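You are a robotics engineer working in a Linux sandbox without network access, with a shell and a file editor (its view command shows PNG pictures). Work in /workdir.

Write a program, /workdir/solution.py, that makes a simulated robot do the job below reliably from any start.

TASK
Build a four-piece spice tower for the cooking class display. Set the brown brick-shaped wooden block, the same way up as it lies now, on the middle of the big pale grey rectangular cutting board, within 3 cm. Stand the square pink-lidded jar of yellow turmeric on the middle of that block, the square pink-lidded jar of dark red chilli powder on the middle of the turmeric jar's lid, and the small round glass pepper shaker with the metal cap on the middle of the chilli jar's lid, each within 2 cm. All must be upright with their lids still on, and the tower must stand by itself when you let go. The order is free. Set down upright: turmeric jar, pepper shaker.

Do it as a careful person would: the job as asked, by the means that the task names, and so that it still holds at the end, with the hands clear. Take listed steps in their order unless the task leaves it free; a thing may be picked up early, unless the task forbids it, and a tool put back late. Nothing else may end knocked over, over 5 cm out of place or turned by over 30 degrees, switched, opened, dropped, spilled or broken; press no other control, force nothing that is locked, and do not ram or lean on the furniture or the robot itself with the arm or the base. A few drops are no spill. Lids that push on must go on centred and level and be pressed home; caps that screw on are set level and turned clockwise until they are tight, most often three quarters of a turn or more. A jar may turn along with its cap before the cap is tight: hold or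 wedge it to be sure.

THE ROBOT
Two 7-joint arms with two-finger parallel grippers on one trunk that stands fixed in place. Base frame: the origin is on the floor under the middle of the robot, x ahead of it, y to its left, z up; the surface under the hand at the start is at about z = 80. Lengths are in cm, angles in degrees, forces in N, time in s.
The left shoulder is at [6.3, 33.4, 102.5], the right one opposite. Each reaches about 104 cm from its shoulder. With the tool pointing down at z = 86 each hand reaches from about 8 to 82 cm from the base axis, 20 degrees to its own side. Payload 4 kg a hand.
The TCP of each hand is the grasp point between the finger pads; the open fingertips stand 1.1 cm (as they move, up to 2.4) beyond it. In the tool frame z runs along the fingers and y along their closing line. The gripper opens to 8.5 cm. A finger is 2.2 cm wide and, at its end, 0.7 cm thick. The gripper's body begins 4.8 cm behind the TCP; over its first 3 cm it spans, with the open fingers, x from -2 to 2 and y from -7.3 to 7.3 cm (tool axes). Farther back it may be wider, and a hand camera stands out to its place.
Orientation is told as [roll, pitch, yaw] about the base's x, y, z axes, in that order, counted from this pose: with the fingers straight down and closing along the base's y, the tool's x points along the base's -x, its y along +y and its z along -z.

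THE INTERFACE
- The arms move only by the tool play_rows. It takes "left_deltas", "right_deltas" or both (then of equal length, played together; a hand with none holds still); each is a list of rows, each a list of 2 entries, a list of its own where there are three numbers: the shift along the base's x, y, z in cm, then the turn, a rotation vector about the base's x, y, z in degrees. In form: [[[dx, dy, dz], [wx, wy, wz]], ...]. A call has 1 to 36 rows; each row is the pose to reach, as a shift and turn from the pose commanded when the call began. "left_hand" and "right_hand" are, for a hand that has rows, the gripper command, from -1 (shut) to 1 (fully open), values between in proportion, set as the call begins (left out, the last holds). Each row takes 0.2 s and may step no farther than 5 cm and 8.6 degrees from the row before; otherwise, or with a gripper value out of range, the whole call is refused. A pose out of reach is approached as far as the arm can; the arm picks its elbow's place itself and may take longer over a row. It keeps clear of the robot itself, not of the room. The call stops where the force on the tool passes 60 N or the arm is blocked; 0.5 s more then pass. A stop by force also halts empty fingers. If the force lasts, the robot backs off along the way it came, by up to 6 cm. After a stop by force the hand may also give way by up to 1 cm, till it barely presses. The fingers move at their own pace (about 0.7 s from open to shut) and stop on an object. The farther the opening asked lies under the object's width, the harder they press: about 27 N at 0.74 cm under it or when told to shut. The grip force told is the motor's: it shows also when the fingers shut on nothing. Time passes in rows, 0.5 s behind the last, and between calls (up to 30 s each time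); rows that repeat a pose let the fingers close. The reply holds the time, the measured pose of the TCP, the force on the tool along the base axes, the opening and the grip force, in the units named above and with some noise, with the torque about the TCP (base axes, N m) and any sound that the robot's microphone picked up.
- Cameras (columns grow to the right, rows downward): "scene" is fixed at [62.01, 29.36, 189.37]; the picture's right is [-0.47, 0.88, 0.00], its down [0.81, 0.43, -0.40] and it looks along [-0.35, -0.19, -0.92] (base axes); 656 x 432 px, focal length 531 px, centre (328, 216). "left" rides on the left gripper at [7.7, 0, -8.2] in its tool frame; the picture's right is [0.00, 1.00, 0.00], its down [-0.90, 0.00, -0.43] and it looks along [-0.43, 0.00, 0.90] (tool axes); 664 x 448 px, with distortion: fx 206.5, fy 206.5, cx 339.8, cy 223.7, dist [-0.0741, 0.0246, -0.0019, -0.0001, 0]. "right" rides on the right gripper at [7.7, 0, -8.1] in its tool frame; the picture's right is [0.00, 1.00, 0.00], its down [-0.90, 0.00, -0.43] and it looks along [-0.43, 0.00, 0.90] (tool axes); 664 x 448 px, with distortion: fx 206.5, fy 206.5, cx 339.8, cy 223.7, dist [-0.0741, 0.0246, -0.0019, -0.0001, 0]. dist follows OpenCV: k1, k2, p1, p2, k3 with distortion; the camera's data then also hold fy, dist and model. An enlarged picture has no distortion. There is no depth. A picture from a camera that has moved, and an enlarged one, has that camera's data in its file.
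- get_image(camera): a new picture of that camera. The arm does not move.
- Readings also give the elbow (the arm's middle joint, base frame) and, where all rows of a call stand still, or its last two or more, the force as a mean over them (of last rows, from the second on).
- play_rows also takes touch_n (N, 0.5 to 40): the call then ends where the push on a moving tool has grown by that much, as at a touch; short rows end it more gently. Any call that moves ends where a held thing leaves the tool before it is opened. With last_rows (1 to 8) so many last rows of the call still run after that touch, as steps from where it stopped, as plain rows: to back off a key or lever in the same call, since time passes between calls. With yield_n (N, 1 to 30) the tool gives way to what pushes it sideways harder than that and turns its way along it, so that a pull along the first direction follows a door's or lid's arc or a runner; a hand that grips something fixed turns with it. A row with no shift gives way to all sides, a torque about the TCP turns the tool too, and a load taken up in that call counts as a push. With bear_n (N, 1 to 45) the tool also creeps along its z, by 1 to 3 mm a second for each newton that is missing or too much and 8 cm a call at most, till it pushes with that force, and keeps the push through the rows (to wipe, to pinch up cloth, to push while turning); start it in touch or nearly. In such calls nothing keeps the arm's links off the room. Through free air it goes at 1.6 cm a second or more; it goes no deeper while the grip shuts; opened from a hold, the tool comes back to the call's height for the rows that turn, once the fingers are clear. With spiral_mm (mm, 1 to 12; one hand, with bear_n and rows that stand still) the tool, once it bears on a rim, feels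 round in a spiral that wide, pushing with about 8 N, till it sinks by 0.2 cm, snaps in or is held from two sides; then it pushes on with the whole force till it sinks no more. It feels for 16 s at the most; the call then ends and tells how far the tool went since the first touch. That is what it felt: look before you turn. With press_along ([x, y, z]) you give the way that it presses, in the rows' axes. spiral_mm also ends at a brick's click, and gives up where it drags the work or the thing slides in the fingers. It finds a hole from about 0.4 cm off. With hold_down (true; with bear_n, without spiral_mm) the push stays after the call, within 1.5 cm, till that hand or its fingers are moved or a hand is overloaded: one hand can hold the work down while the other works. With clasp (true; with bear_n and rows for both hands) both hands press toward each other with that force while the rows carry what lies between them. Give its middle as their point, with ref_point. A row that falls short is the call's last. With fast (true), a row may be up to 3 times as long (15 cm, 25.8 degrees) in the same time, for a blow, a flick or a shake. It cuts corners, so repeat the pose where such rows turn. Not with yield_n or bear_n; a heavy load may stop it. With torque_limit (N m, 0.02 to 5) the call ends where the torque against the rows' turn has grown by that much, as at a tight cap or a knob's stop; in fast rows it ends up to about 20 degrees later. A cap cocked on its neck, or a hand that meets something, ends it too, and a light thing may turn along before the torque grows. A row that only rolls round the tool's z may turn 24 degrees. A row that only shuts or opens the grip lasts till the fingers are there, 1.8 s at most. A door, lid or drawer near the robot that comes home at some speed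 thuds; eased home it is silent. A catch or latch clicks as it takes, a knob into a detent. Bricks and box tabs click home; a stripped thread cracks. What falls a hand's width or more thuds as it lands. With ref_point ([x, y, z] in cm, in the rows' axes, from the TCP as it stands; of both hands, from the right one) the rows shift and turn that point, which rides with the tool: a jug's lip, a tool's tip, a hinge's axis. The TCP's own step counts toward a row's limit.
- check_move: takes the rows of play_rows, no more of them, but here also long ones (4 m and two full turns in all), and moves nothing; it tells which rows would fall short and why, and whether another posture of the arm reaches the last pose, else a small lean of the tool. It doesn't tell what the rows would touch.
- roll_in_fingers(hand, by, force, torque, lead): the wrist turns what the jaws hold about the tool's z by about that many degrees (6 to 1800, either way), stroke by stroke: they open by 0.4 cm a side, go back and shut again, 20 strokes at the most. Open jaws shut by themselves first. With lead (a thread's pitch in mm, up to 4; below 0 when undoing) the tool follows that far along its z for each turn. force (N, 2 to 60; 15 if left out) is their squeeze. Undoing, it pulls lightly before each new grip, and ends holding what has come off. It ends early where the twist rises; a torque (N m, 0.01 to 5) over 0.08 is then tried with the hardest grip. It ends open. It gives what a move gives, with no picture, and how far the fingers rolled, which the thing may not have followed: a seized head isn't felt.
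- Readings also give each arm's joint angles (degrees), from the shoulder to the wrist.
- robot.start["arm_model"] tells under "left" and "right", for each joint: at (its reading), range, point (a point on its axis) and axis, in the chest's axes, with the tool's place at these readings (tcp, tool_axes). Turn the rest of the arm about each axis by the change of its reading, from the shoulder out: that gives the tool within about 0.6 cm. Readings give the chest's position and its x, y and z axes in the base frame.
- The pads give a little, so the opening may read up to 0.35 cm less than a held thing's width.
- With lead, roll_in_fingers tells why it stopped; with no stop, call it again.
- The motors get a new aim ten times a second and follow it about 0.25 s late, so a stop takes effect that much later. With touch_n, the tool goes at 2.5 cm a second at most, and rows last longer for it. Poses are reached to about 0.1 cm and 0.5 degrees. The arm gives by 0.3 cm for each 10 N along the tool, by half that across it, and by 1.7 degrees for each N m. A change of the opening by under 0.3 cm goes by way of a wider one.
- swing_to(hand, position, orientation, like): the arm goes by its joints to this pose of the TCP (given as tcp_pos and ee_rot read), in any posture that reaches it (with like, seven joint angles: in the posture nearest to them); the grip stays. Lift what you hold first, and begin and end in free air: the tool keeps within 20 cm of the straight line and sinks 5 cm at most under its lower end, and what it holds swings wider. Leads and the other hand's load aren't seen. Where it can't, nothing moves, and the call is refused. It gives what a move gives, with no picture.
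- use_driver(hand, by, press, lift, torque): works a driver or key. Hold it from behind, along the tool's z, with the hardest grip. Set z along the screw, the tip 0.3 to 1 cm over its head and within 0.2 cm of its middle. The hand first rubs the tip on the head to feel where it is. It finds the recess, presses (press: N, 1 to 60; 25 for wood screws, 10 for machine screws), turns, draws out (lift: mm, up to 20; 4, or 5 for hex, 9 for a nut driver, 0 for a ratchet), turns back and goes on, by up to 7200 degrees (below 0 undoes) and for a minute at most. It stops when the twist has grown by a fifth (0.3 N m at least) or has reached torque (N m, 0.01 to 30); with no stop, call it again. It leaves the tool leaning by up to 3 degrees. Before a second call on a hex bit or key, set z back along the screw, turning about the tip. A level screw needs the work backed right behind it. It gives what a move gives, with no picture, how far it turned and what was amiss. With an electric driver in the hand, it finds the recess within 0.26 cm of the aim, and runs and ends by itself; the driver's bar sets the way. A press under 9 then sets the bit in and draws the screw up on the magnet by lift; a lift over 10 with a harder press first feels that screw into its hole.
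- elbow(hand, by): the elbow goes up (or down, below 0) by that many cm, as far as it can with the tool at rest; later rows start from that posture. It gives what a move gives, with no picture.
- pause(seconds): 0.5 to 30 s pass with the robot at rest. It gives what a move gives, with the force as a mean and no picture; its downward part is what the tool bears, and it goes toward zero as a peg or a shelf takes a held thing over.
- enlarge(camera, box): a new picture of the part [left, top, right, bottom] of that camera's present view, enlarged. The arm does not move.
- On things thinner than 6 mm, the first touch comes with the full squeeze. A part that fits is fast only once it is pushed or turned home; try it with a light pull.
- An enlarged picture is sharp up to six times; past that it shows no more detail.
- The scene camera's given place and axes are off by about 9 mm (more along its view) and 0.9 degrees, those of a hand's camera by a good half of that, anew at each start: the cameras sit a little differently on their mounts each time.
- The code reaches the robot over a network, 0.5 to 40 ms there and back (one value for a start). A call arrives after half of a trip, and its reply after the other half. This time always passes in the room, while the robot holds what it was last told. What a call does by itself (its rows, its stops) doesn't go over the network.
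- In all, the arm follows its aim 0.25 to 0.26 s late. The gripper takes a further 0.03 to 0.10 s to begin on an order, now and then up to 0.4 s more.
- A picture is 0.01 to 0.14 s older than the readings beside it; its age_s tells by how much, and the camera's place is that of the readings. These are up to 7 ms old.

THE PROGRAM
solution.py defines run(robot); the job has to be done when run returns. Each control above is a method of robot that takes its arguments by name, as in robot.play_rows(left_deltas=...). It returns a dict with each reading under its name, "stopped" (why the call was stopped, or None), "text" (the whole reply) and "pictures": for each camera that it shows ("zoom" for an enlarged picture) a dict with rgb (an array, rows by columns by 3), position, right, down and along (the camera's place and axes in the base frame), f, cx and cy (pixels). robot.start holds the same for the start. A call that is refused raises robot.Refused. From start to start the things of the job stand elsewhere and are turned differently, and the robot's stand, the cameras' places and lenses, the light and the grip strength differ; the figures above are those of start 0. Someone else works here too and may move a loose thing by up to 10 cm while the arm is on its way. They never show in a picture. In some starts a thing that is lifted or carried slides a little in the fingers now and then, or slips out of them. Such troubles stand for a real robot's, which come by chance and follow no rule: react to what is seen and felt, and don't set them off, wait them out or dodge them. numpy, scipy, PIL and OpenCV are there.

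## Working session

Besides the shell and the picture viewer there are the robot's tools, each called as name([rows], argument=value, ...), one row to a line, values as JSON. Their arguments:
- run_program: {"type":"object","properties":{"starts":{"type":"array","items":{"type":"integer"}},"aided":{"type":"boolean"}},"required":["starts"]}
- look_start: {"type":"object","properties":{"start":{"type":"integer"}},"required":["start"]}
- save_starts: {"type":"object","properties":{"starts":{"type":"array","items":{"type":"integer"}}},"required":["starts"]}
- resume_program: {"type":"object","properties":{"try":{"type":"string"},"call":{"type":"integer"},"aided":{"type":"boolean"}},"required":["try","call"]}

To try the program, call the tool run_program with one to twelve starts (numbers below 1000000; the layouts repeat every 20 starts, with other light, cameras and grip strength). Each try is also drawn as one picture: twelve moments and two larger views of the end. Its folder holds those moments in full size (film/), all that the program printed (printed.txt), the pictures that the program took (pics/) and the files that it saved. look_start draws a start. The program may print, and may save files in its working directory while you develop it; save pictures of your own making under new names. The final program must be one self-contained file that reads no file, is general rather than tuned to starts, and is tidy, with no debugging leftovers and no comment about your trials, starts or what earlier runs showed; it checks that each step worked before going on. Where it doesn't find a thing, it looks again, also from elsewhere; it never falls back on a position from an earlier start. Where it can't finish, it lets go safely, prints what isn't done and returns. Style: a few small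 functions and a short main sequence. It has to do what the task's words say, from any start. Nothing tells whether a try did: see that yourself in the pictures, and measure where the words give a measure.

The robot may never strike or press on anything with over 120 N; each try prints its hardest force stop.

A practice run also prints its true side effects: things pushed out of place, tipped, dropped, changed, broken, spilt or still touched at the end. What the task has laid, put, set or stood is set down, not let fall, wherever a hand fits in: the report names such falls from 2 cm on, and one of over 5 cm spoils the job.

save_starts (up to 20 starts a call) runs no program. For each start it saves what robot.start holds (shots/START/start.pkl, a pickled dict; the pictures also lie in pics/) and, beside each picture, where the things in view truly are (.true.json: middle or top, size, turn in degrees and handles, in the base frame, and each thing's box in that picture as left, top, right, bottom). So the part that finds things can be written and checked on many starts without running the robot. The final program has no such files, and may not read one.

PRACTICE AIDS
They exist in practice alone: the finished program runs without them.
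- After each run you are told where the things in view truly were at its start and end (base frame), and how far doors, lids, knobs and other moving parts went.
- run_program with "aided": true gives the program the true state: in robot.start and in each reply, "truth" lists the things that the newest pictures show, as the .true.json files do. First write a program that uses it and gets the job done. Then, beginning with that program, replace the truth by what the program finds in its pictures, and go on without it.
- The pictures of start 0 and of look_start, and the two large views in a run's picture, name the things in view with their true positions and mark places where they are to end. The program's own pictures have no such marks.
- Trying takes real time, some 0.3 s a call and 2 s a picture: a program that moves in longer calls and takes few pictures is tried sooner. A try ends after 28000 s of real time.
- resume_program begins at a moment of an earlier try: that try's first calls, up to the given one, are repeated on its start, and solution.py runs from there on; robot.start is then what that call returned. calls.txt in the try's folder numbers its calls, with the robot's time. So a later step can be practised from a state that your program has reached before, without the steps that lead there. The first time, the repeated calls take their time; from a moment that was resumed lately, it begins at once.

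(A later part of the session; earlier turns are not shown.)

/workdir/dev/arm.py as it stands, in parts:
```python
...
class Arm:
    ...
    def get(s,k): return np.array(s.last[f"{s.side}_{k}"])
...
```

View /workdir/dev/a.png

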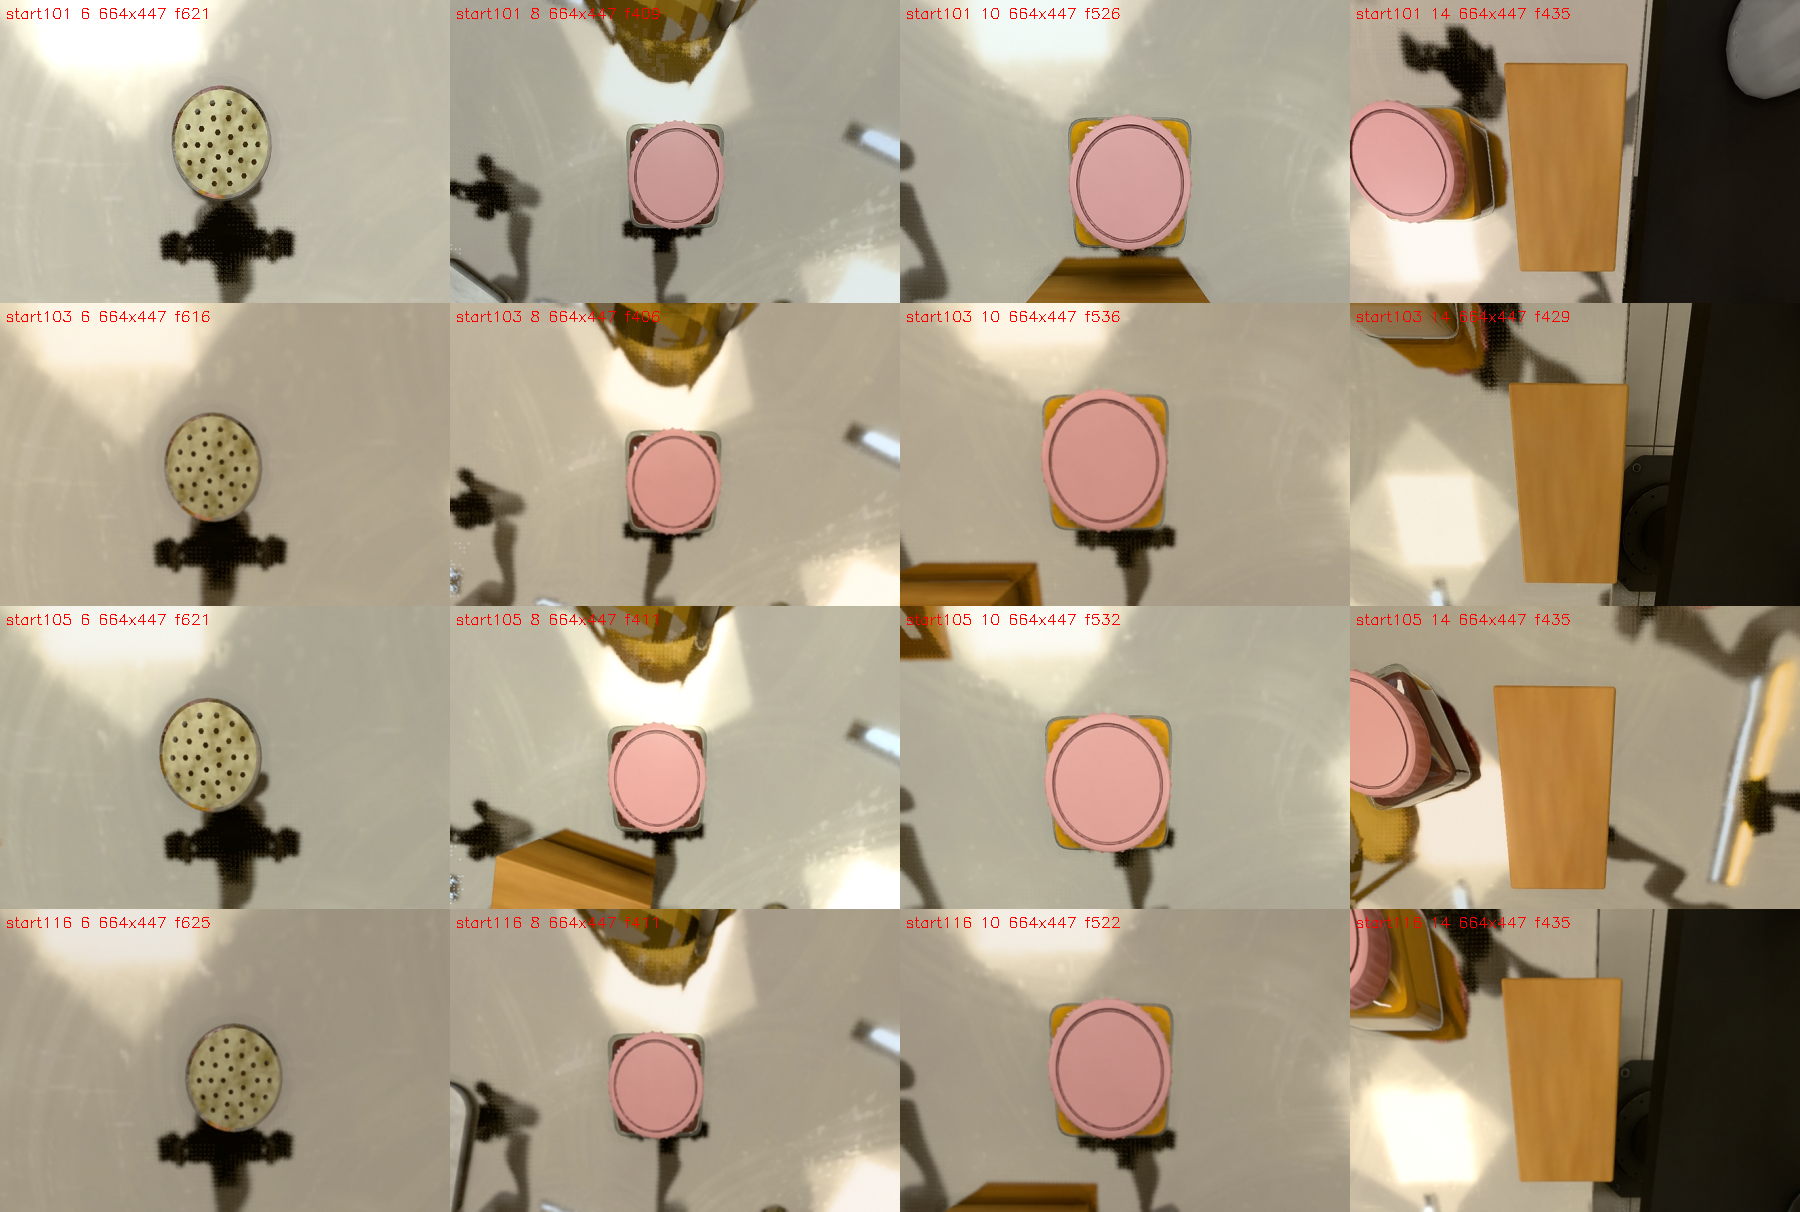

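```bash
cd /workdir; cat > dev/cls.py <<'E'
import pickle,glob,numpy as np,cv2,sys
from scipy.special import expit
COL={ # light, red, yellow ranges
 'pink':((-1.3,.5),(.14,.62),(-.25,.06)),
 'wood':((-1.3,.2),(.17,.48),(.33,1.15)),
 'yellow':((-1.3,.3),(.15,.45),(1.05,3)),
 'red':((-2.6,-.8),(.3,1.6),(-.3,.3)),
 'brass':((-.9,.3),(-.05,.09),(.1,.45)),
 'grey':((.05,.45),(-.1,-.017),(-.15,-.028)),
}
def white(rgb):
    rgb=rgb.reshape(-1,3).astype(float); m=(rgb.min(1)>70)&(rgb.max(1)<245)&(rgb.min(1)>.6*rgb.max(1))
    return np.median(rgb[m],0)
def maps(p,w):
    im=np.log((cv2.GaussianBlur(p['rgb'].astype(np.float32),(0,0),1)+8.)/(w+8))
    ch=[im[...,1],im[...,0]-im[...,1],im[...,1]-im[...,2]]
    return {k:np.prod([expit((c-lo)/s)*expit((hi-c)/s) for c,(lo,hi),s in zip(ch,v,(.04,.008,.012))],0) for k,v in COL.items()}
pal={'pink':(255,0,255),'wood':(0,100,200),'yellow':(0,255,255),'red':(0,0,255),'brass':(0,255,0),'grey':(255,255,255)}
if __name__=='__main__':
  ims=[]
  for f in sys.argv[2:]:
    D=pickle.load(open(f+'/data.pkl','rb'))
    for k in map(int,sys.argv[1].split(',')):
        p=D[k][1]; M=maps(p,white(p['rgb']))
        o=sum(M[k][...,None]*np.array(pal[k]) for k in M).clip(0,255)*.8+p['rgb'][...,::-1]*.2
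        ims.append(cv2.resize(o.astype(np.uint8),(480,324),interpolation=cv2.INTER_AREA))
  cv2.imwrite('dev/a.png',np.vstack([np.hstack(ims[i:i+4]) for i in range(0,len(ims),4)]))
E
python3 dev/cls.py 0,1,2,4 runs/006_start{101,105,108,115}
```

```text
(no output)
```

View /workdir/dev/a.png

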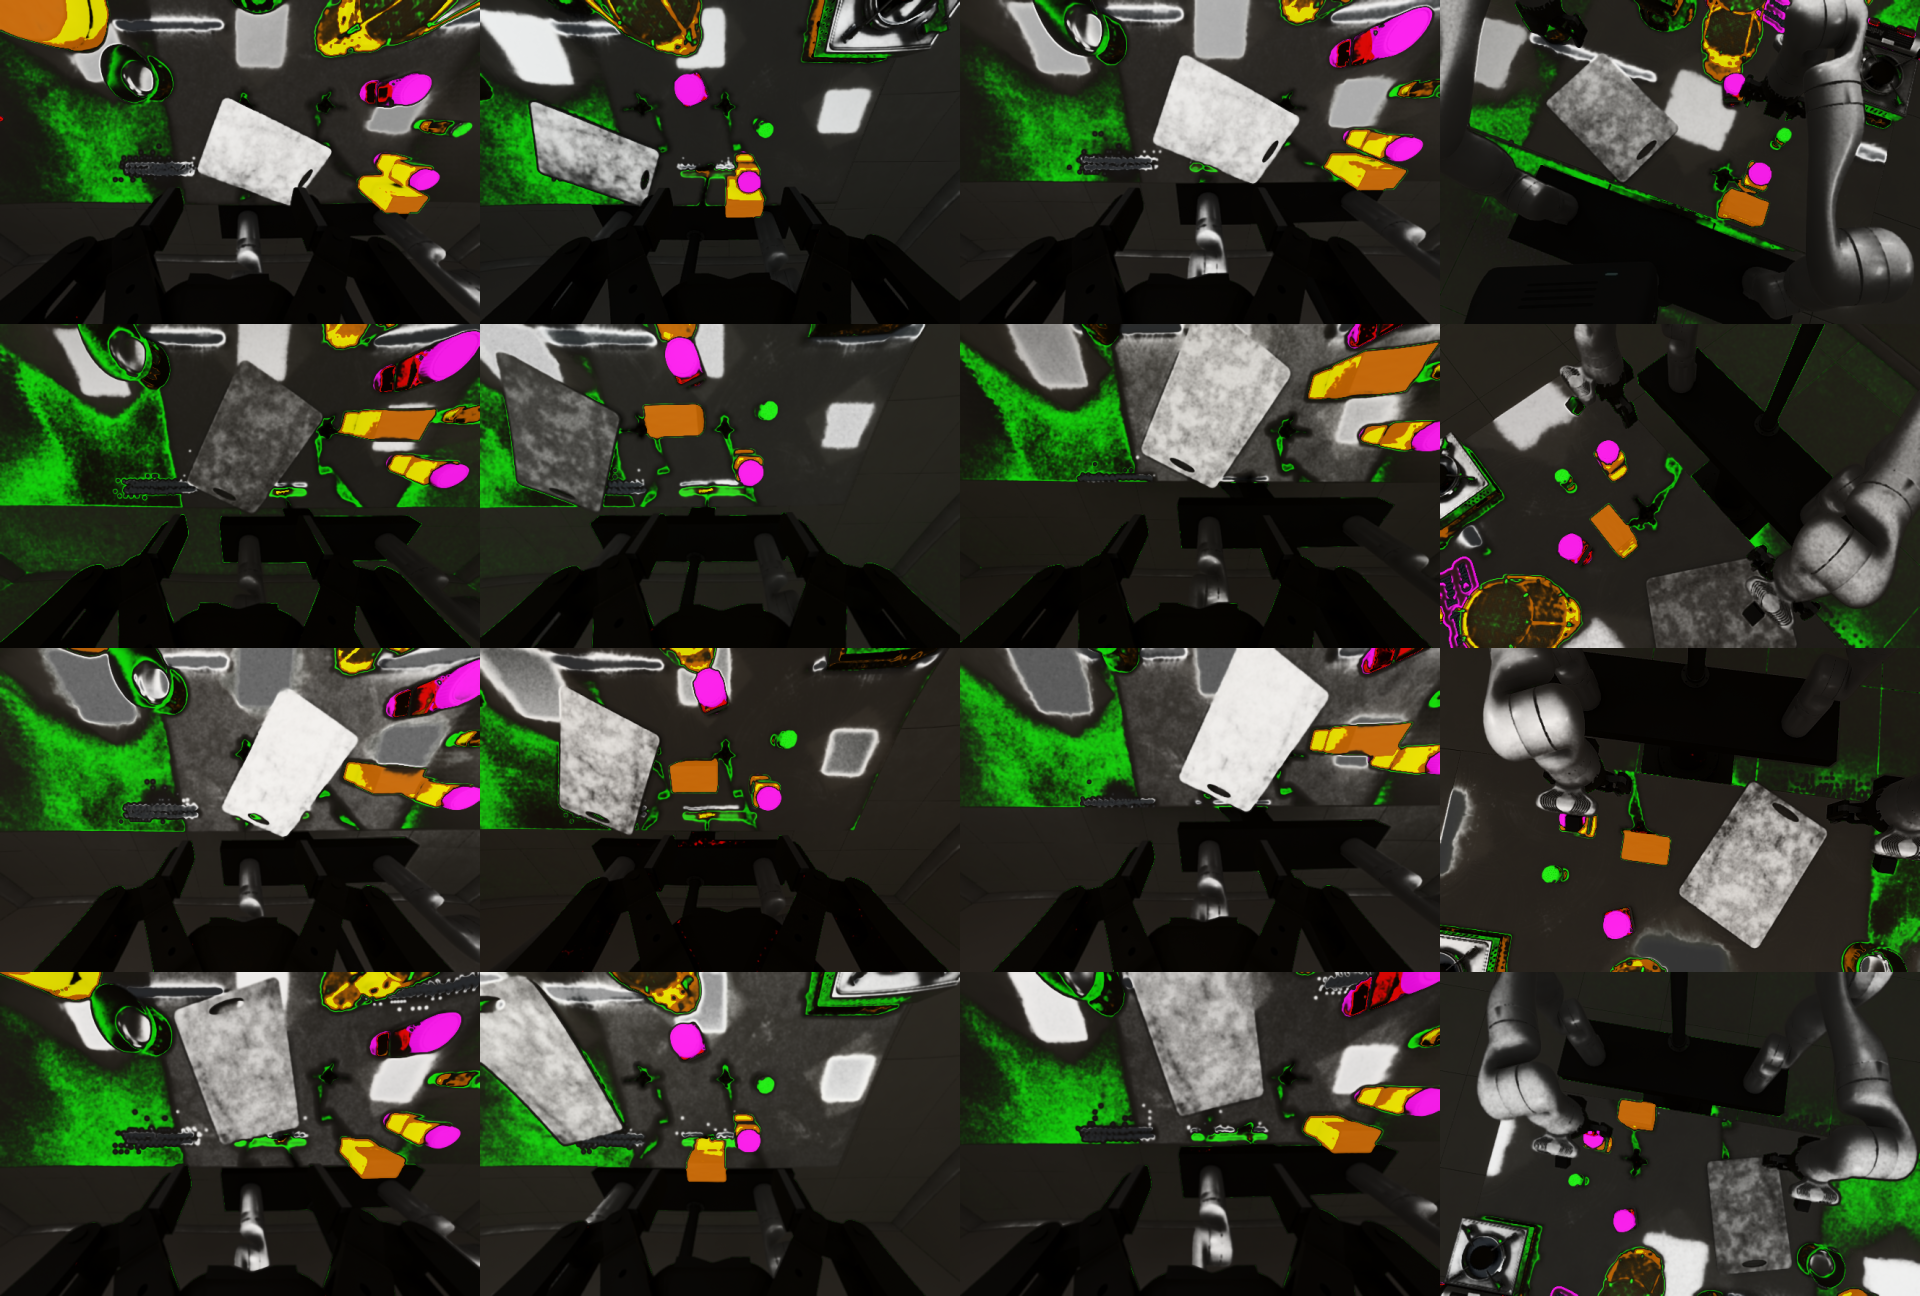

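```bash
cd /workdir; cat > dev/vis.py <<'E'
from collections import namedtuple

import cv2
import numpy as np
from scipy.ndimage import map_coordinates
from scipy.spatial.transform import Rotation
from scipy.special import expit

COUNTER = 80.0
Shape = namedtuple("Shape", "length width corner depth colour")
BOARD = Shape(38.0, 26.0, 2.0, 0.0, "grey")
LID = Shape(6.62, 6.62, 3.31, 1.7, "pink")
CAP = Shape(4.1, 4.1, 2.05, 0.0, "brass")
BLOCK = Shape(12.0, 7.0, 0.2, 8.0, "wood")
COLOURS = {
    "pink": ((-1.7, 0.5), (0.13, 0.75), (-0.25, 0.08)),
    "wood": ((-1.7, 0.2), (0.15, 0.6), (0.3, 1.6)),
    "yellow": ((-1.5, 0.3), (0.13, 0.5), (0.85, 3.0)),
    "red": ((-2.7, -0.75), (0.22, 1.8), (-0.3, 0.3)),
    "brass": ((-1.0, 0.3), (-0.05, 0.1), (0.09, 0.5)),
}


def turned(points, yaw):
    """Plan points (..., 2) turned by yaw degrees."""
    c, s = np.cos(np.radians(yaw)), np.sin(np.radians(yaw))
    x, y = np.moveaxis(np.asarray(points, float), -1, 0)
    return np.stack([c * x - s * y, s * x + c * y], -1)


def grid(*axes):
    return np.stack(np.meshgrid(*axes), -1).reshape(-1, len(axes)).astype(float)


def outline(shape, count=48):
    """Evenly spaced points round a shape, and their outward normals."""
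    angles = np.concatenate([np.linspace(0, 90, 12) + 90 * k for k in range(4)] + [[0]])
    signs = np.repeat([[1, 1], [-1, 1], [-1, -1], [1, -1], [1, 1]], 12, 0)[:49]
    normals = turned([1, 0], angles)
    ring = np.c_[signs * (np.array(shape[:2]) / 2 - shape.corner) + normals * shape.corner, normals]
    way = np.r_[0, np.cumsum(np.hypot(*np.diff(ring[:, :2], axis=0).T))]
    even = np.array([np.interp((np.arange(count) + 0.5) / count * way[-1], way, c) for c in ring.T]).T
    return even[:, :2], even[:, 2:]


def counter_colour(rgb):
    pixels = rgb.reshape(-1, 3).astype(float)
    low, high = pixels.min(1), pixels.max(1)
    return np.median(pixels[(low > 70) & (high < 245) & (low > 0.6 * high)], 0)


class View:
    def __init__(self, picture, white, shift=0.0):
        self.picture, self.eye = picture, picture["position"] + shift
        red, green, blue = np.log((cv2.GaussianBlur(picture["rgb"], (0, 0), 0.8) + 8.0) / (white + 8)).transpose(2, 0, 1)
        tones = (green, red - green, green - blue)
        self.maps = {name: np.prod([expit((tone - low) / soft) * expit((high - tone) / soft)
                                    for tone, (low, high), soft in zip(tones, ranges, (0.06, 0.015, 0.025))], 0)
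                     for name, ranges in COLOURS.items()}
        self.maps["grey"] = expit((blue - red + 0.3 * green - 0.08) / 0.03)

    def pixels(self, points):
        p = self.picture
        x, y, z = np.moveaxis((points - self.eye) @ np.array([p["right"], p["down"], p["along"]]).T, -1, 0)
        x, y = x / np.maximum(z, 0.1), y / np.maximum(z, 0.1)
        k1, k2, p1, p2, k3 = p.get("dist", np.zeros(5))
        r2 = x * x + y * y
        gain = 1 + r2 * (k1 + r2 * (k2 + r2 * k3)) + 2 * (p1 * y + p2 * x)
        return (x * gain + p2 * r2) * p["f"] + p["cx"], (y * gain + p1 * r2) * p.get("fy", p["f"]) + p["cy"]

    def sample(self, colour, points):
        return map_coordinates(self.maps[colour], self.pixels(points)[::-1], order=1, cval=np.nan)

    def match(self, shape, poses, band):
        points, normals = (turned(part, poses[:, 3:]) for part in outline(shape))
        points = points + poses[:, None, :2]
        facing = ((self.eye[:2] - points) * normals).sum(-1) > 0
        z = poses[:, 2:3] - shape.depth * facing
        inner, outer = (self.sample(shape.colour, np.dstack([points + side * normals, z])) for side in (-band, band))
        return np.nan_to_num(inner - outer).mean(1)

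    def fit(self, shape, poses, step, free=(1, 1, 1, 1)):
        turn = 0 if shape.corner * 2 == shape.width else 115 / shape.length
        nudges = np.unique(grid(*[(-1, 0, 1)] * 4) * free * (1, 1, 2, turn), axis=0)
        while True:
            band = max(step, 0.15)
            for _ in range(4):
                scores = sum(self.match(shape, poses, band * k) for k in (0.5, 1)) / 2
                best = poses[scores.argmax()]
                poses = best + nudges * step / 2
            if step < 0.08:
                return best, self.match(shape, best[None], 0.04 * shape.width + 0.15)[0]
            step /= 2

    def search(self, shape, places, step):
        places = places[self.sample(shape.colour, places) > 0.3]
        yaws = [0] if shape.corner * 2 == shape.width else np.arange(0, 180, 130 * step / shape.length)
        found = []
        poses = np.c_[np.repeat(places, len(yaws), 0), np.tile(yaws, len(places))]
        scores = np.concatenate([[]] + [self.match(shape, poses[i:i + 4000], step) for i in range(0, len(poses), 4000)])
        while len(found) < 3 and scores.max(initial=0) > 0.25:
            seed = poses[scores.argmax()]
            found.append(self.fit(shape, seed[None], step, (1, 1, 0, 1)))
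            rays = (poses[:, :2] - self.eye[:2]) * (self.eye[2] - seed[2]) / (self.eye[2] - poses[:, 2:3]) + self.eye[:2]
            scores[np.hypot(*(rays - seed[:2]).T) < shape.width * 0.7] = 0
        return found
E
cat > dev/ev1.py <<'E'
import sys,pickle,glob,time; sys.path.insert(0,'dev')
from vis import *
np.set_printoptions(suppress=True,precision=2,linewidth=200)
R={}
for f in sorted(glob.glob('runs/006_*/data.pkl')):
    D=pickle.load(open(f,'rb')); T={}
    for _,_,t in D: T.update({x['name']:x for x in t})
    def tp(n):
        t=T[n]; c=list(t.get('centre',t.get('top')))
        if 'foot_top_z' in t: c[2]=t['foot_top_z'][1]
        return np.array(c+[t['yaw']])
    for k in range(5):
        p=D[k][1]; V=View(p,counter_colour(p['rgb'])); t0=time.time()
        for nm,sh,zs,step,names in (('board',BOARD,[81.1],2,['board']),('block',BLOCK,[88.3],1,['wooden display block']),('lid',LID,[88,97.7,105.1],1,['turmeric jar lid','chilli powder jar lid']),('cap',CAP,[85.8,95,103,110.6],.7,['shaker lid'])):
            F=V.search(sh,grid(np.arange(18,82,step),np.arange(-50,70,step),zs),step)
            for pose,s in F:
                n=min(names,key=lambda n:np.hypot(*(tp(n)-pose)[:2])); e=pose-tp(n); e[3]=(e[3]+90)%180-90 if nm in('board','block') else 0
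                ok=np.hypot(*e[:2])<(3 if k<4 else 5) and abs(e[2])<2
                R.setdefault((nm,['L','R','L','R','S'][k],ok),[]).append((s,np.hypot(*e[:2]),abs(e[3])))
                if not ok and s>.55: print(f[9:17],k,nm,pose,round(s,2),e)
    print(time.time()-t0,end=' ')
print()
for k,v in sorted(R.items()): print(k,len(v),*np.percentile(v,[0,20,50,100],axis=0).T[:3 if k[2] else 1])
E
python3 dev/ev1.py
```

```text
0.7589845657348633 start103 4 cap [ 53.83 -29.96  95.     0.  ] 0.76 [-1.17  1.04  9.5   0.  ]
0.5100464820861816 start105 2 block [57.88  1.53 88.3  90.61] 0.68 [-0.12  4.53  0.3   0.61]
start105 4 lid [69.53 -2.66 97.7   0.  ] 0.6 [-0.47  3.84 10.3   0.  ]
start105 4 cap [ 60.96 -20.86  95.     0.  ] 0.65 [0.96 5.14 9.5  0.  ]
0.5799093246459961 start108 4 cap [ 60.02 -27.93  95.     0.  ] 0.66 [0.02 3.07 9.5  0.  ]
0.729625940322876 start111 4 lid [58.81 -9.   97.7   0.  ] 0.59 [-6.19 -2.5  10.3   0.  ]
0.6255767345428467 0.5129005908966064 start116 4 lid [62.53 -3.   97.7   0.  ] 0.68 [-2.47  3.5  10.3   0.  ]
start116 4 cap [ 53.81 -21.04  95.     0.  ] 0.6 [-1.19  4.96  9.5   0.  ]
0.5075263977050781 start117 4 lid [ 68.12  -9.41 105.1    0.  ] 0.8 [ 3.12  2.09 17.7   0.  ]
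start117 4 cap [ 58.25 -27.62  95.     0.  ] 0.67 [3.25 3.38 9.5  0.  ]
0.7369155883789062 
('block', 'L', np.False_) 32 [0.25 0.35 0.4  0.68]
('block', 'L', np.True_) 16 [0.36 0.47 0.55 0.76] [0.32 0.81 1.2  2.44] [ 0.01  0.26  0.76 14.17]
('block', 'R', np.False_) 13 [0.25 0.27 0.29 0.46]
('block', 'R', np.True_) 34 [0.28 0.47 0.57 0.92] [0.02 0.58 1.29 2.98] [ 0.01  0.34  0.64 90.  ]
('block', 'S', np.False_) 5 [0.26 0.28 0.3  0.35]
('block', 'S', np.True_) 18 [0.25 0.35 0.59 0.96] [0.29 0.71 1.69 4.9 ] [ 0.01  0.34  1.09 88.37]
('board', 'L', np.False_) 7 [0.2  0.21 0.26 0.39]
('board', 'L', np.True_) 16 [0.27 0.37 0.6  0.9 ] [0.28 0.36 0.56 1.06] [0.04 0.09 0.32 0.96]
('board', 'R', np.False_) 4 [0.33 0.34 0.34 0.5 ]
('board', 'R', np.True_) 15 [0.41 0.46 0.59 0.86] [0.27 0.38 0.88 1.53] [0.01 0.31 0.46 0.72]
('board', 'S', np.False_) 14 [0.21 0.25 0.27 0.35]
('board', 'S', np.True_) 7 [0.33 0.39 0.46 0.78] [0.33 0.57 0.76 3.03] [0.05 0.11 0.27 0.65]
('cap', 'L', np.False_) 47 [0.18 0.23 0.27 0.38]
('cap', 'L', np.True_) 1 [0.58 0.58 0.58 0.58] [1.48 1.48 1.48 1.48] [0. 0. 0. 0.]
('cap', 'R', np.False_) 32 [0.16 0.2  0.24 0.39]
('cap', 'R', np.True_) 16 [0.59 0.65 0.7  0.76] [0.25 0.59 0.72 1.15] [0. 0. 0. 0.]
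('cap', 'S', np.False_) 23 [0.16 0.2  0.29 0.76]
('cap', 'S', np.True_) 1 [0.54 0.54 0.54 0.54] [0.37 0.37 0.37 0.37] [0. 0. 0. 0.]
('lid', 'L', np.False_) 5 [0.15 0.18 0.19 0.37]
('lid', 'L', np.True_) 23 [0.39 0.53 0.76 0.95] [0.23 0.6  0.86 2.3 ] [0. 0. 0. 0.]
('lid', 'R', np.True_) 30 [0.36 0.88 0.97 0.99] [0.11 0.31 0.45 1.08] [0. 0. 0. 0.]
('lid', 'S', np.False_) 6 [0.44 0.5  0.6  0.8 ]
('lid', 'S', np.True_) 9 [0.57 0.71 0.85 0.98] [0.26 0.38 0.66 2.56] [0. 0. 0. 0.]
```

```bash
cd /workdir; cat > dev/ev2.py <<'E'
import sys,pickle,glob,time; sys.path.insert(0,'dev')
from vis import *
np.set_printoptions(suppress=True,precision=2,linewidth=200)
R={}
for f in sorted(glob.glob('runs/00[56]_*/data.pkl')):
    D=pickle.load(open(f,'rb')); T={}
    for _,_,t in D: T.update({x['name']:x for x in t})
    for tag,p,_ in D:
        if tag not in('survey left','survey right'): continue
        w=counter_colour(p['rgb']); V=View(p,w); im=np.log((p['rgb']+8.)/(w+8))
        V.maps.update(L=im[...,1],u=im[...,0]-im[...,1],v=im[...,1]-im[...,2])
        for nm,n,hx,hy,zm in (('block','wooden display block',3.5,6,84),('turm','turmeric jar',3.65,3.65,83)):
          c=np.array(T[n]['centre']); top=T[n]['foot_top_z'][1]
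          P={'top':[c[0],c[1],top]} if nm=='block' else {}
          for fn,d in (('x+',[hx,0]),('x-',[-hx,0]),('y+',[0,hy]),('y-',[0,-hy])):
            q=c[:2]+d; e=V.eye[:2]-q
            if e@d/np.hypot(*d)>12: P[fn]=[*q,zm+1]; P['refl']=[*q,77.5]
          for k,q in P.items():
            v=[np.median(V.sample(m,np.array(q)+np.random.uniform(-.4,.4,(20,3))*[1,1,0])) for m in 'Luv']
            if not np.isnan(v).any() and v[2]>.2: R.setdefault((nm,k),[]).append(v)
for k,v in sorted(R.items()): print(k,len(v),*np.percentile(v,[0,10,50,90,100],axis=0).T)
E
python3 dev/ev2.py
```

```text
('block', 'refl') 35 [-1.06 -1.03 -0.88 -0.77 -0.62] [0.33 0.35 0.37 0.39 0.41] [0.89 1.24 1.58 1.72 1.83]
('block', 'top') 48 [-0.37 -0.32 -0.26 -0.15 -0.11] [0.22 0.25 0.27 0.28 0.29] [0.41 0.47 0.6  0.74 0.82]
('block', 'x+') 34 [-1.11 -1.07 -0.57 -0.39 -0.37] [0.29 0.29 0.33 0.39 0.43] [0.71 0.84 1.03 1.27 1.52]
('block', 'y+') 24 [-0.74 -0.71 -0.61 -0.55 -0.5 ] [0.28 0.3  0.31 0.33 0.33] [0.86 0.9  1.06 1.21 1.25]
('turm', 'refl') 32 [-0.69 -0.64 -0.56 -0.37 -0.07] [0.18 0.25 0.33 0.35 0.36] [0.37 0.51 1.88 2.26 2.36]
('turm', 'x+') 11 [-0.37 -0.34 -0.26 -0.17 -0.14] [0.1  0.12 0.17 0.21 0.28] [0.21 0.26 0.36 0.57 0.58]
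('turm', 'y+') 24 [-0.54 -0.51 -0.42 -0.36 -0.32] [0.23 0.25 0.26 0.28 0.3 ] [0.88 0.96 1.3  1.99 2.1 ]
```

```bash
cd /workdir && ls -la . dev runs | head -80 && cat dev/vis.py
```

```text
.:
total 32
drwxr-xr-x  7 agent agent 4096 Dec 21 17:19 .
drwxr-xr-x 22 root  root  4096 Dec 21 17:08 ..
drwxr-xr-x  2 agent agent 4096 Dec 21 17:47 dev
drwxr-xr-x  2 agent agent 4096 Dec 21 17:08 pics
drwxr-xr-x 25 agent agent 4096 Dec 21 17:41 runs
drwxr-xr-x 22 agent agent 4096 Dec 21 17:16 shots
-rw-r--r--  1 agent agent 3548 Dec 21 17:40 solution.py
drwxr-xr-x  3 agent agent 4096 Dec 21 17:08 start0

dev:
total 28052
drwxr-xr-x 2 agent agent    4096 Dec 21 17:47 .
drwxr-xr-x 7 agent agent    4096 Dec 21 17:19 ..
-rw-r--r-- 1 agent agent 2861076 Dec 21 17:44 a.png
-rw-r--r-- 1 agent agent    1314 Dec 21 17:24 arm.py
-rw-r--r-- 1 agent agent 2867788 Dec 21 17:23 b.png
-rw-r--r-- 1 agent agent    1381 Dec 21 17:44 cls.py
-rw-r--r-- 1 agent agent    1436 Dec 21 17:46 ev1.py
-rw-r--r-- 1 agent agent    1268 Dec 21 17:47 ev2.py
-rw-r--r-- 1 agent agent 2176607 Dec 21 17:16 m_left0.png
-rw-r--r-- 1 agent agent 2176222 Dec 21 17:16 m_left1.png
-rw-r--r-- 1 agent agent 2242331 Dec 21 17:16 m_left2.png
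-rw-r--r-- 1 agent agent  764991 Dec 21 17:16 m_left3.png
-rw-r--r-- 1 agent agent 2095455 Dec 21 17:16 m_right0.png
-rw-r--r-- 1 agent agent 2048044 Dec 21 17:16 m_right1.png
-rw-r--r-- 1 agent agent 2064665 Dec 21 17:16 m_right2.png
-rw-r--r-- 1 agent agent  714953 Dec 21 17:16 m_right3.png
-rw-r--r-- 1 agent agent 2660969 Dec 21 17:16 m_scene0.png
-rw-r--r-- 1 agent agent 2574664 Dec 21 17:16 m_scene1.png
-rw-r--r-- 1 agent agent 2565636 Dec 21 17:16 m_scene2.png
-rw-r--r-- 1 agent agent  830942 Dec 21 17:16 m_scene3.png
-rw-r--r-- 1 agent agent     546 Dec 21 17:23 mont.py
-rw-r--r-- 1 agent agent     746 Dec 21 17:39 showdata.py
-rw-r--r-- 1 agent agent    1704 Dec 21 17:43 stats.py
-rw-r--r-- 1 agent agent    1171 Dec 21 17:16 tab.py
-rw-r--r-- 1 agent agent    5091 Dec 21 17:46 vis.py

runs:
total 100
drwxr-xr-x 25 agent agent 4096 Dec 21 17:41 .
drwxr-xr-x  7 agent agent 4096 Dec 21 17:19 ..
drwxr-xr-x  4 agent agent 4096 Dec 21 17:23 002_start0
drwxr-xr-x  4 agent agent 4096 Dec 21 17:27 003_start0
drwxr-xr-x  4 agent agent 4096 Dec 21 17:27 003_start10
drwxr-xr-x  4 agent agent 4096 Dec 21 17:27 003_start12
drwxr-xr-x  4 agent agent 4096 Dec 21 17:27 003_start13
drwxr-xr-x  4 agent agent 4096 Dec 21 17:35 004_start0
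drwxr-xr-x  4 agent agent 4096 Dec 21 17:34 004_start12
drwxr-xr-x  4 agent agent 4096 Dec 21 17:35 004_start13
drwxr-xr-x  4 agent agent 4096 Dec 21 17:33 004_start15
drwxr-xr-x  4 agent agent 4096 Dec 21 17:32 004_start19
drwxr-xr-x  4 agent agent 4096 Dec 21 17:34 004_start7
drwxr-xr-x  4 agent agent 4096 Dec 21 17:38 005_start15
drwxr-xr-x  4 agent agent 4096 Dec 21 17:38 005_start24
drwxr-xr-x  4 agent agent 4096 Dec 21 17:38 005_start46
drwxr-xr-x  4 agent agent 4096 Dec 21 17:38 005_start9
drwxr-xr-x  4 agent agent 4096 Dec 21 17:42 006_start101
drwxr-xr-x  4 agent agent 4096 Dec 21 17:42 006_start103
drwxr-xr-x  4 agent agent 4096 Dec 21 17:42 006_start105
drwxr-xr-x  4 agent agent 4096 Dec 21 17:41 006_start108
drwxr-xr-x  4 agent agent 4096 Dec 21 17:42 006_start111
drwxr-xr-x  4 agent agent 4096 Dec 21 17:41 006_start115
drwxr-xr-x  4 agent agent 4096 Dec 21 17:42 006_start116
drwxr-xr-x  4 agent agent 4096 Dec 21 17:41 006_start117
from collections import namedtuple

import cv2
import numpy as np
from scipy.ndimage import map_coordinates
from scipy.spatial.transform import Rotation
from scipy.special import expit

COUNTER = 80.0
Shape = namedtuple("Shape", "length width corner depth colour")
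BOARD = Shape(38.0, 26.0, 2.0, 0.0, "grey")
LID = Shape(6.62, 6.62, 3.31, 1.7, "pink")
CAP = Shape(4.1, 4.1, 2.05, 0.0, "brass")
BLOCK = Shape(12.0, 7.0, 0.2, 8.0, "wood")
COLOURS = {
    "pink": ((-1.7, 0.5), (0.13, 0.75), (-0.25, 0.08)),
    "wood": ((-1.7, 0.2), (0.15, 0.6), (0.3, 1.6)),
    "yellow": ((-1.5, 0.3), (0.13, 0.5), (0.85, 3.0)),
    "red": ((-2.7, -0.75), (0.22, 1.8), (-0.3, 0.3)),
    "brass": ((-1.0, 0.3), (-0.05, 0.1), (0.09, 0.5)),
}


def turned(points, yaw):
    """Plan points (..., 2) turned by yaw degrees."""
    c, s = np.cos(np.radians(yaw)), np.sin(np.radians(yaw))
    x, y = np.moveaxis(np.asarray(points, float), -1, 0)
    return np.stack([c * x - s * y, s * x + c * y], -1)


def grid(*axes):
    return np.stack(np.meshgrid(*axes), -1).reshape(-1, len(axes)).astype(float)


def outline(shape, count=48):
    """Evenly spaced points round a shape, and their outward normals."""
    angles = np.concatenate([np.linspace(0, 90, 12) + 90 * k for k in range(4)] + [[0]])
    signs = np.repeat([[1, 1], [-1, 1], [-1, -1], [1, -1], [1, 1]], 12, 0)[:49]
    normals = turned([1, 0], angles)
    ring = np.c_[signs * (np.array(shape[:2]) / 2 - shape.corner) + normals * shape.corner, normals]
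    way = np.r_[0, np.cumsum(np.hypot(*np.diff(ring[:, :2], axis=0).T))]
    even = np.array([np.interp((np.arange(count) + 0.5) / count * way[-1], way, c) for c in ring.T]).T
    return even[:, :2], even[:, 2:]


def counter_colour(rgb):
    pixels = rgb.reshape(-1, 3).astype(float)
    low, high = pixels.min(1), pixels.max(1)
    return np.median(pixels[(low > 70) & (high < 245) & (low > 0.6 * high)], 0)


class View:
    def __init__(self, picture, white, shift=0.0):
        self.picture, self.eye = picture, picture["position"] + shift
        red, green, blue = np.log((cv2.GaussianBlur(picture["rgb"], (0, 0), 0.8) + 8.0) / (white + 8)).transpose(2, 0, 1)
        tones = (green, red - green, green - blue)
        self.maps = {name: np.prod([expit((tone - low) / soft) * expit((high - tone) / soft)
                                    for tone, (low, high), soft in zip(tones, ranges, (0.06, 0.015, 0.025))], 0)
                     for name, ranges in COLOURS.items()}
        self.maps["grey"] = expit((blue - red + 0.3 * green - 0.08) / 0.03)

    def pixels(self, points):
        p = self.picture
        x, y, z = np.moveaxis((points - self.eye) @ np.array([p["right"], p["down"], p["along"]]).T, -1, 0)
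        x, y = x / np.maximum(z, 0.1), y / np.maximum(z, 0.1)
        k1, k2, p1, p2, k3 = p.get("dist", np.zeros(5))
        r2 = x * x + y * y
        gain = 1 + r2 * (k1 + r2 * (k2 + r2 * k3)) + 2 * (p1 * y + p2 * x)
        return (x * gain + p2 * r2) * p["f"] + p["cx"], (y * gain + p1 * r2) * p.get("fy", p["f"]) + p["cy"]

    def sample(self, colour, points):
        return map_coordinates(self.maps[colour], self.pixels(points)[::-1], order=1, cval=np.nan)

    def match(self, shape, poses, band):
        points, normals = (turned(part, poses[:, 3:]) for part in outline(shape))
        points = points + poses[:, None, :2]
        facing = ((self.eye[:2] - points) * normals).sum(-1) > 0
        z = poses[:, 2:3] - shape.depth * facing
        inner, outer = (self.sample(shape.colour, np.dstack([points + side * normals, z])) for side in (-band, band))
        return np.nan_to_num(inner - outer).mean(1)

    def fit(self, shape, poses, step, free=(1, 1, 1, 1)):
        turn = 0 if shape.corner * 2 == shape.width else 115 / shape.length
        nudges = np.unique(grid(*[(-1, 0, 1)] * 4) * free * (1, 1, 2, turn), axis=0)
        while True:
            band = max(step, 0.15)
            for _ in range(4):
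                scores = sum(self.match(shape, poses, band * k) for k in (0.5, 1)) / 2
                best = poses[scores.argmax()]
                poses = best + nudges * step / 2
            if step < 0.08:
                return best, self.match(shape, best[None], 0.04 * shape.width + 0.15)[0]
            step /= 2

    def search(self, shape, places, step):
        places = places[self.sample(shape.colour, places) > 0.3]
        yaws = [0] if shape.corner * 2 == shape.width else np.arange(0, 180, 130 * step / shape.length)
        found = []
        poses = np.c_[np.repeat(places, len(yaws), 0), np.tile(yaws, len(places))]
        scores = np.concatenate([[]] + [self.match(shape, poses[i:i + 4000], step) for i in range(0, len(poses), 4000)])
        while len(found) < 3 and scores.max(initial=0) > 0.25:
            seed = poses[scores.argmax()]
            found.append(self.fit(shape, seed[None], step, (1, 1, 0, 1)))
            rays = (poses[:, :2] - self.eye[:2]) * (self.eye[2] - seed[2]) / (self.eye[2] - poses[:, 2:3]) + self.eye[:2]
            scores[np.hypot(*(rays - seed[:2]).T) < shape.width * 0.7] = 0
        return found
```

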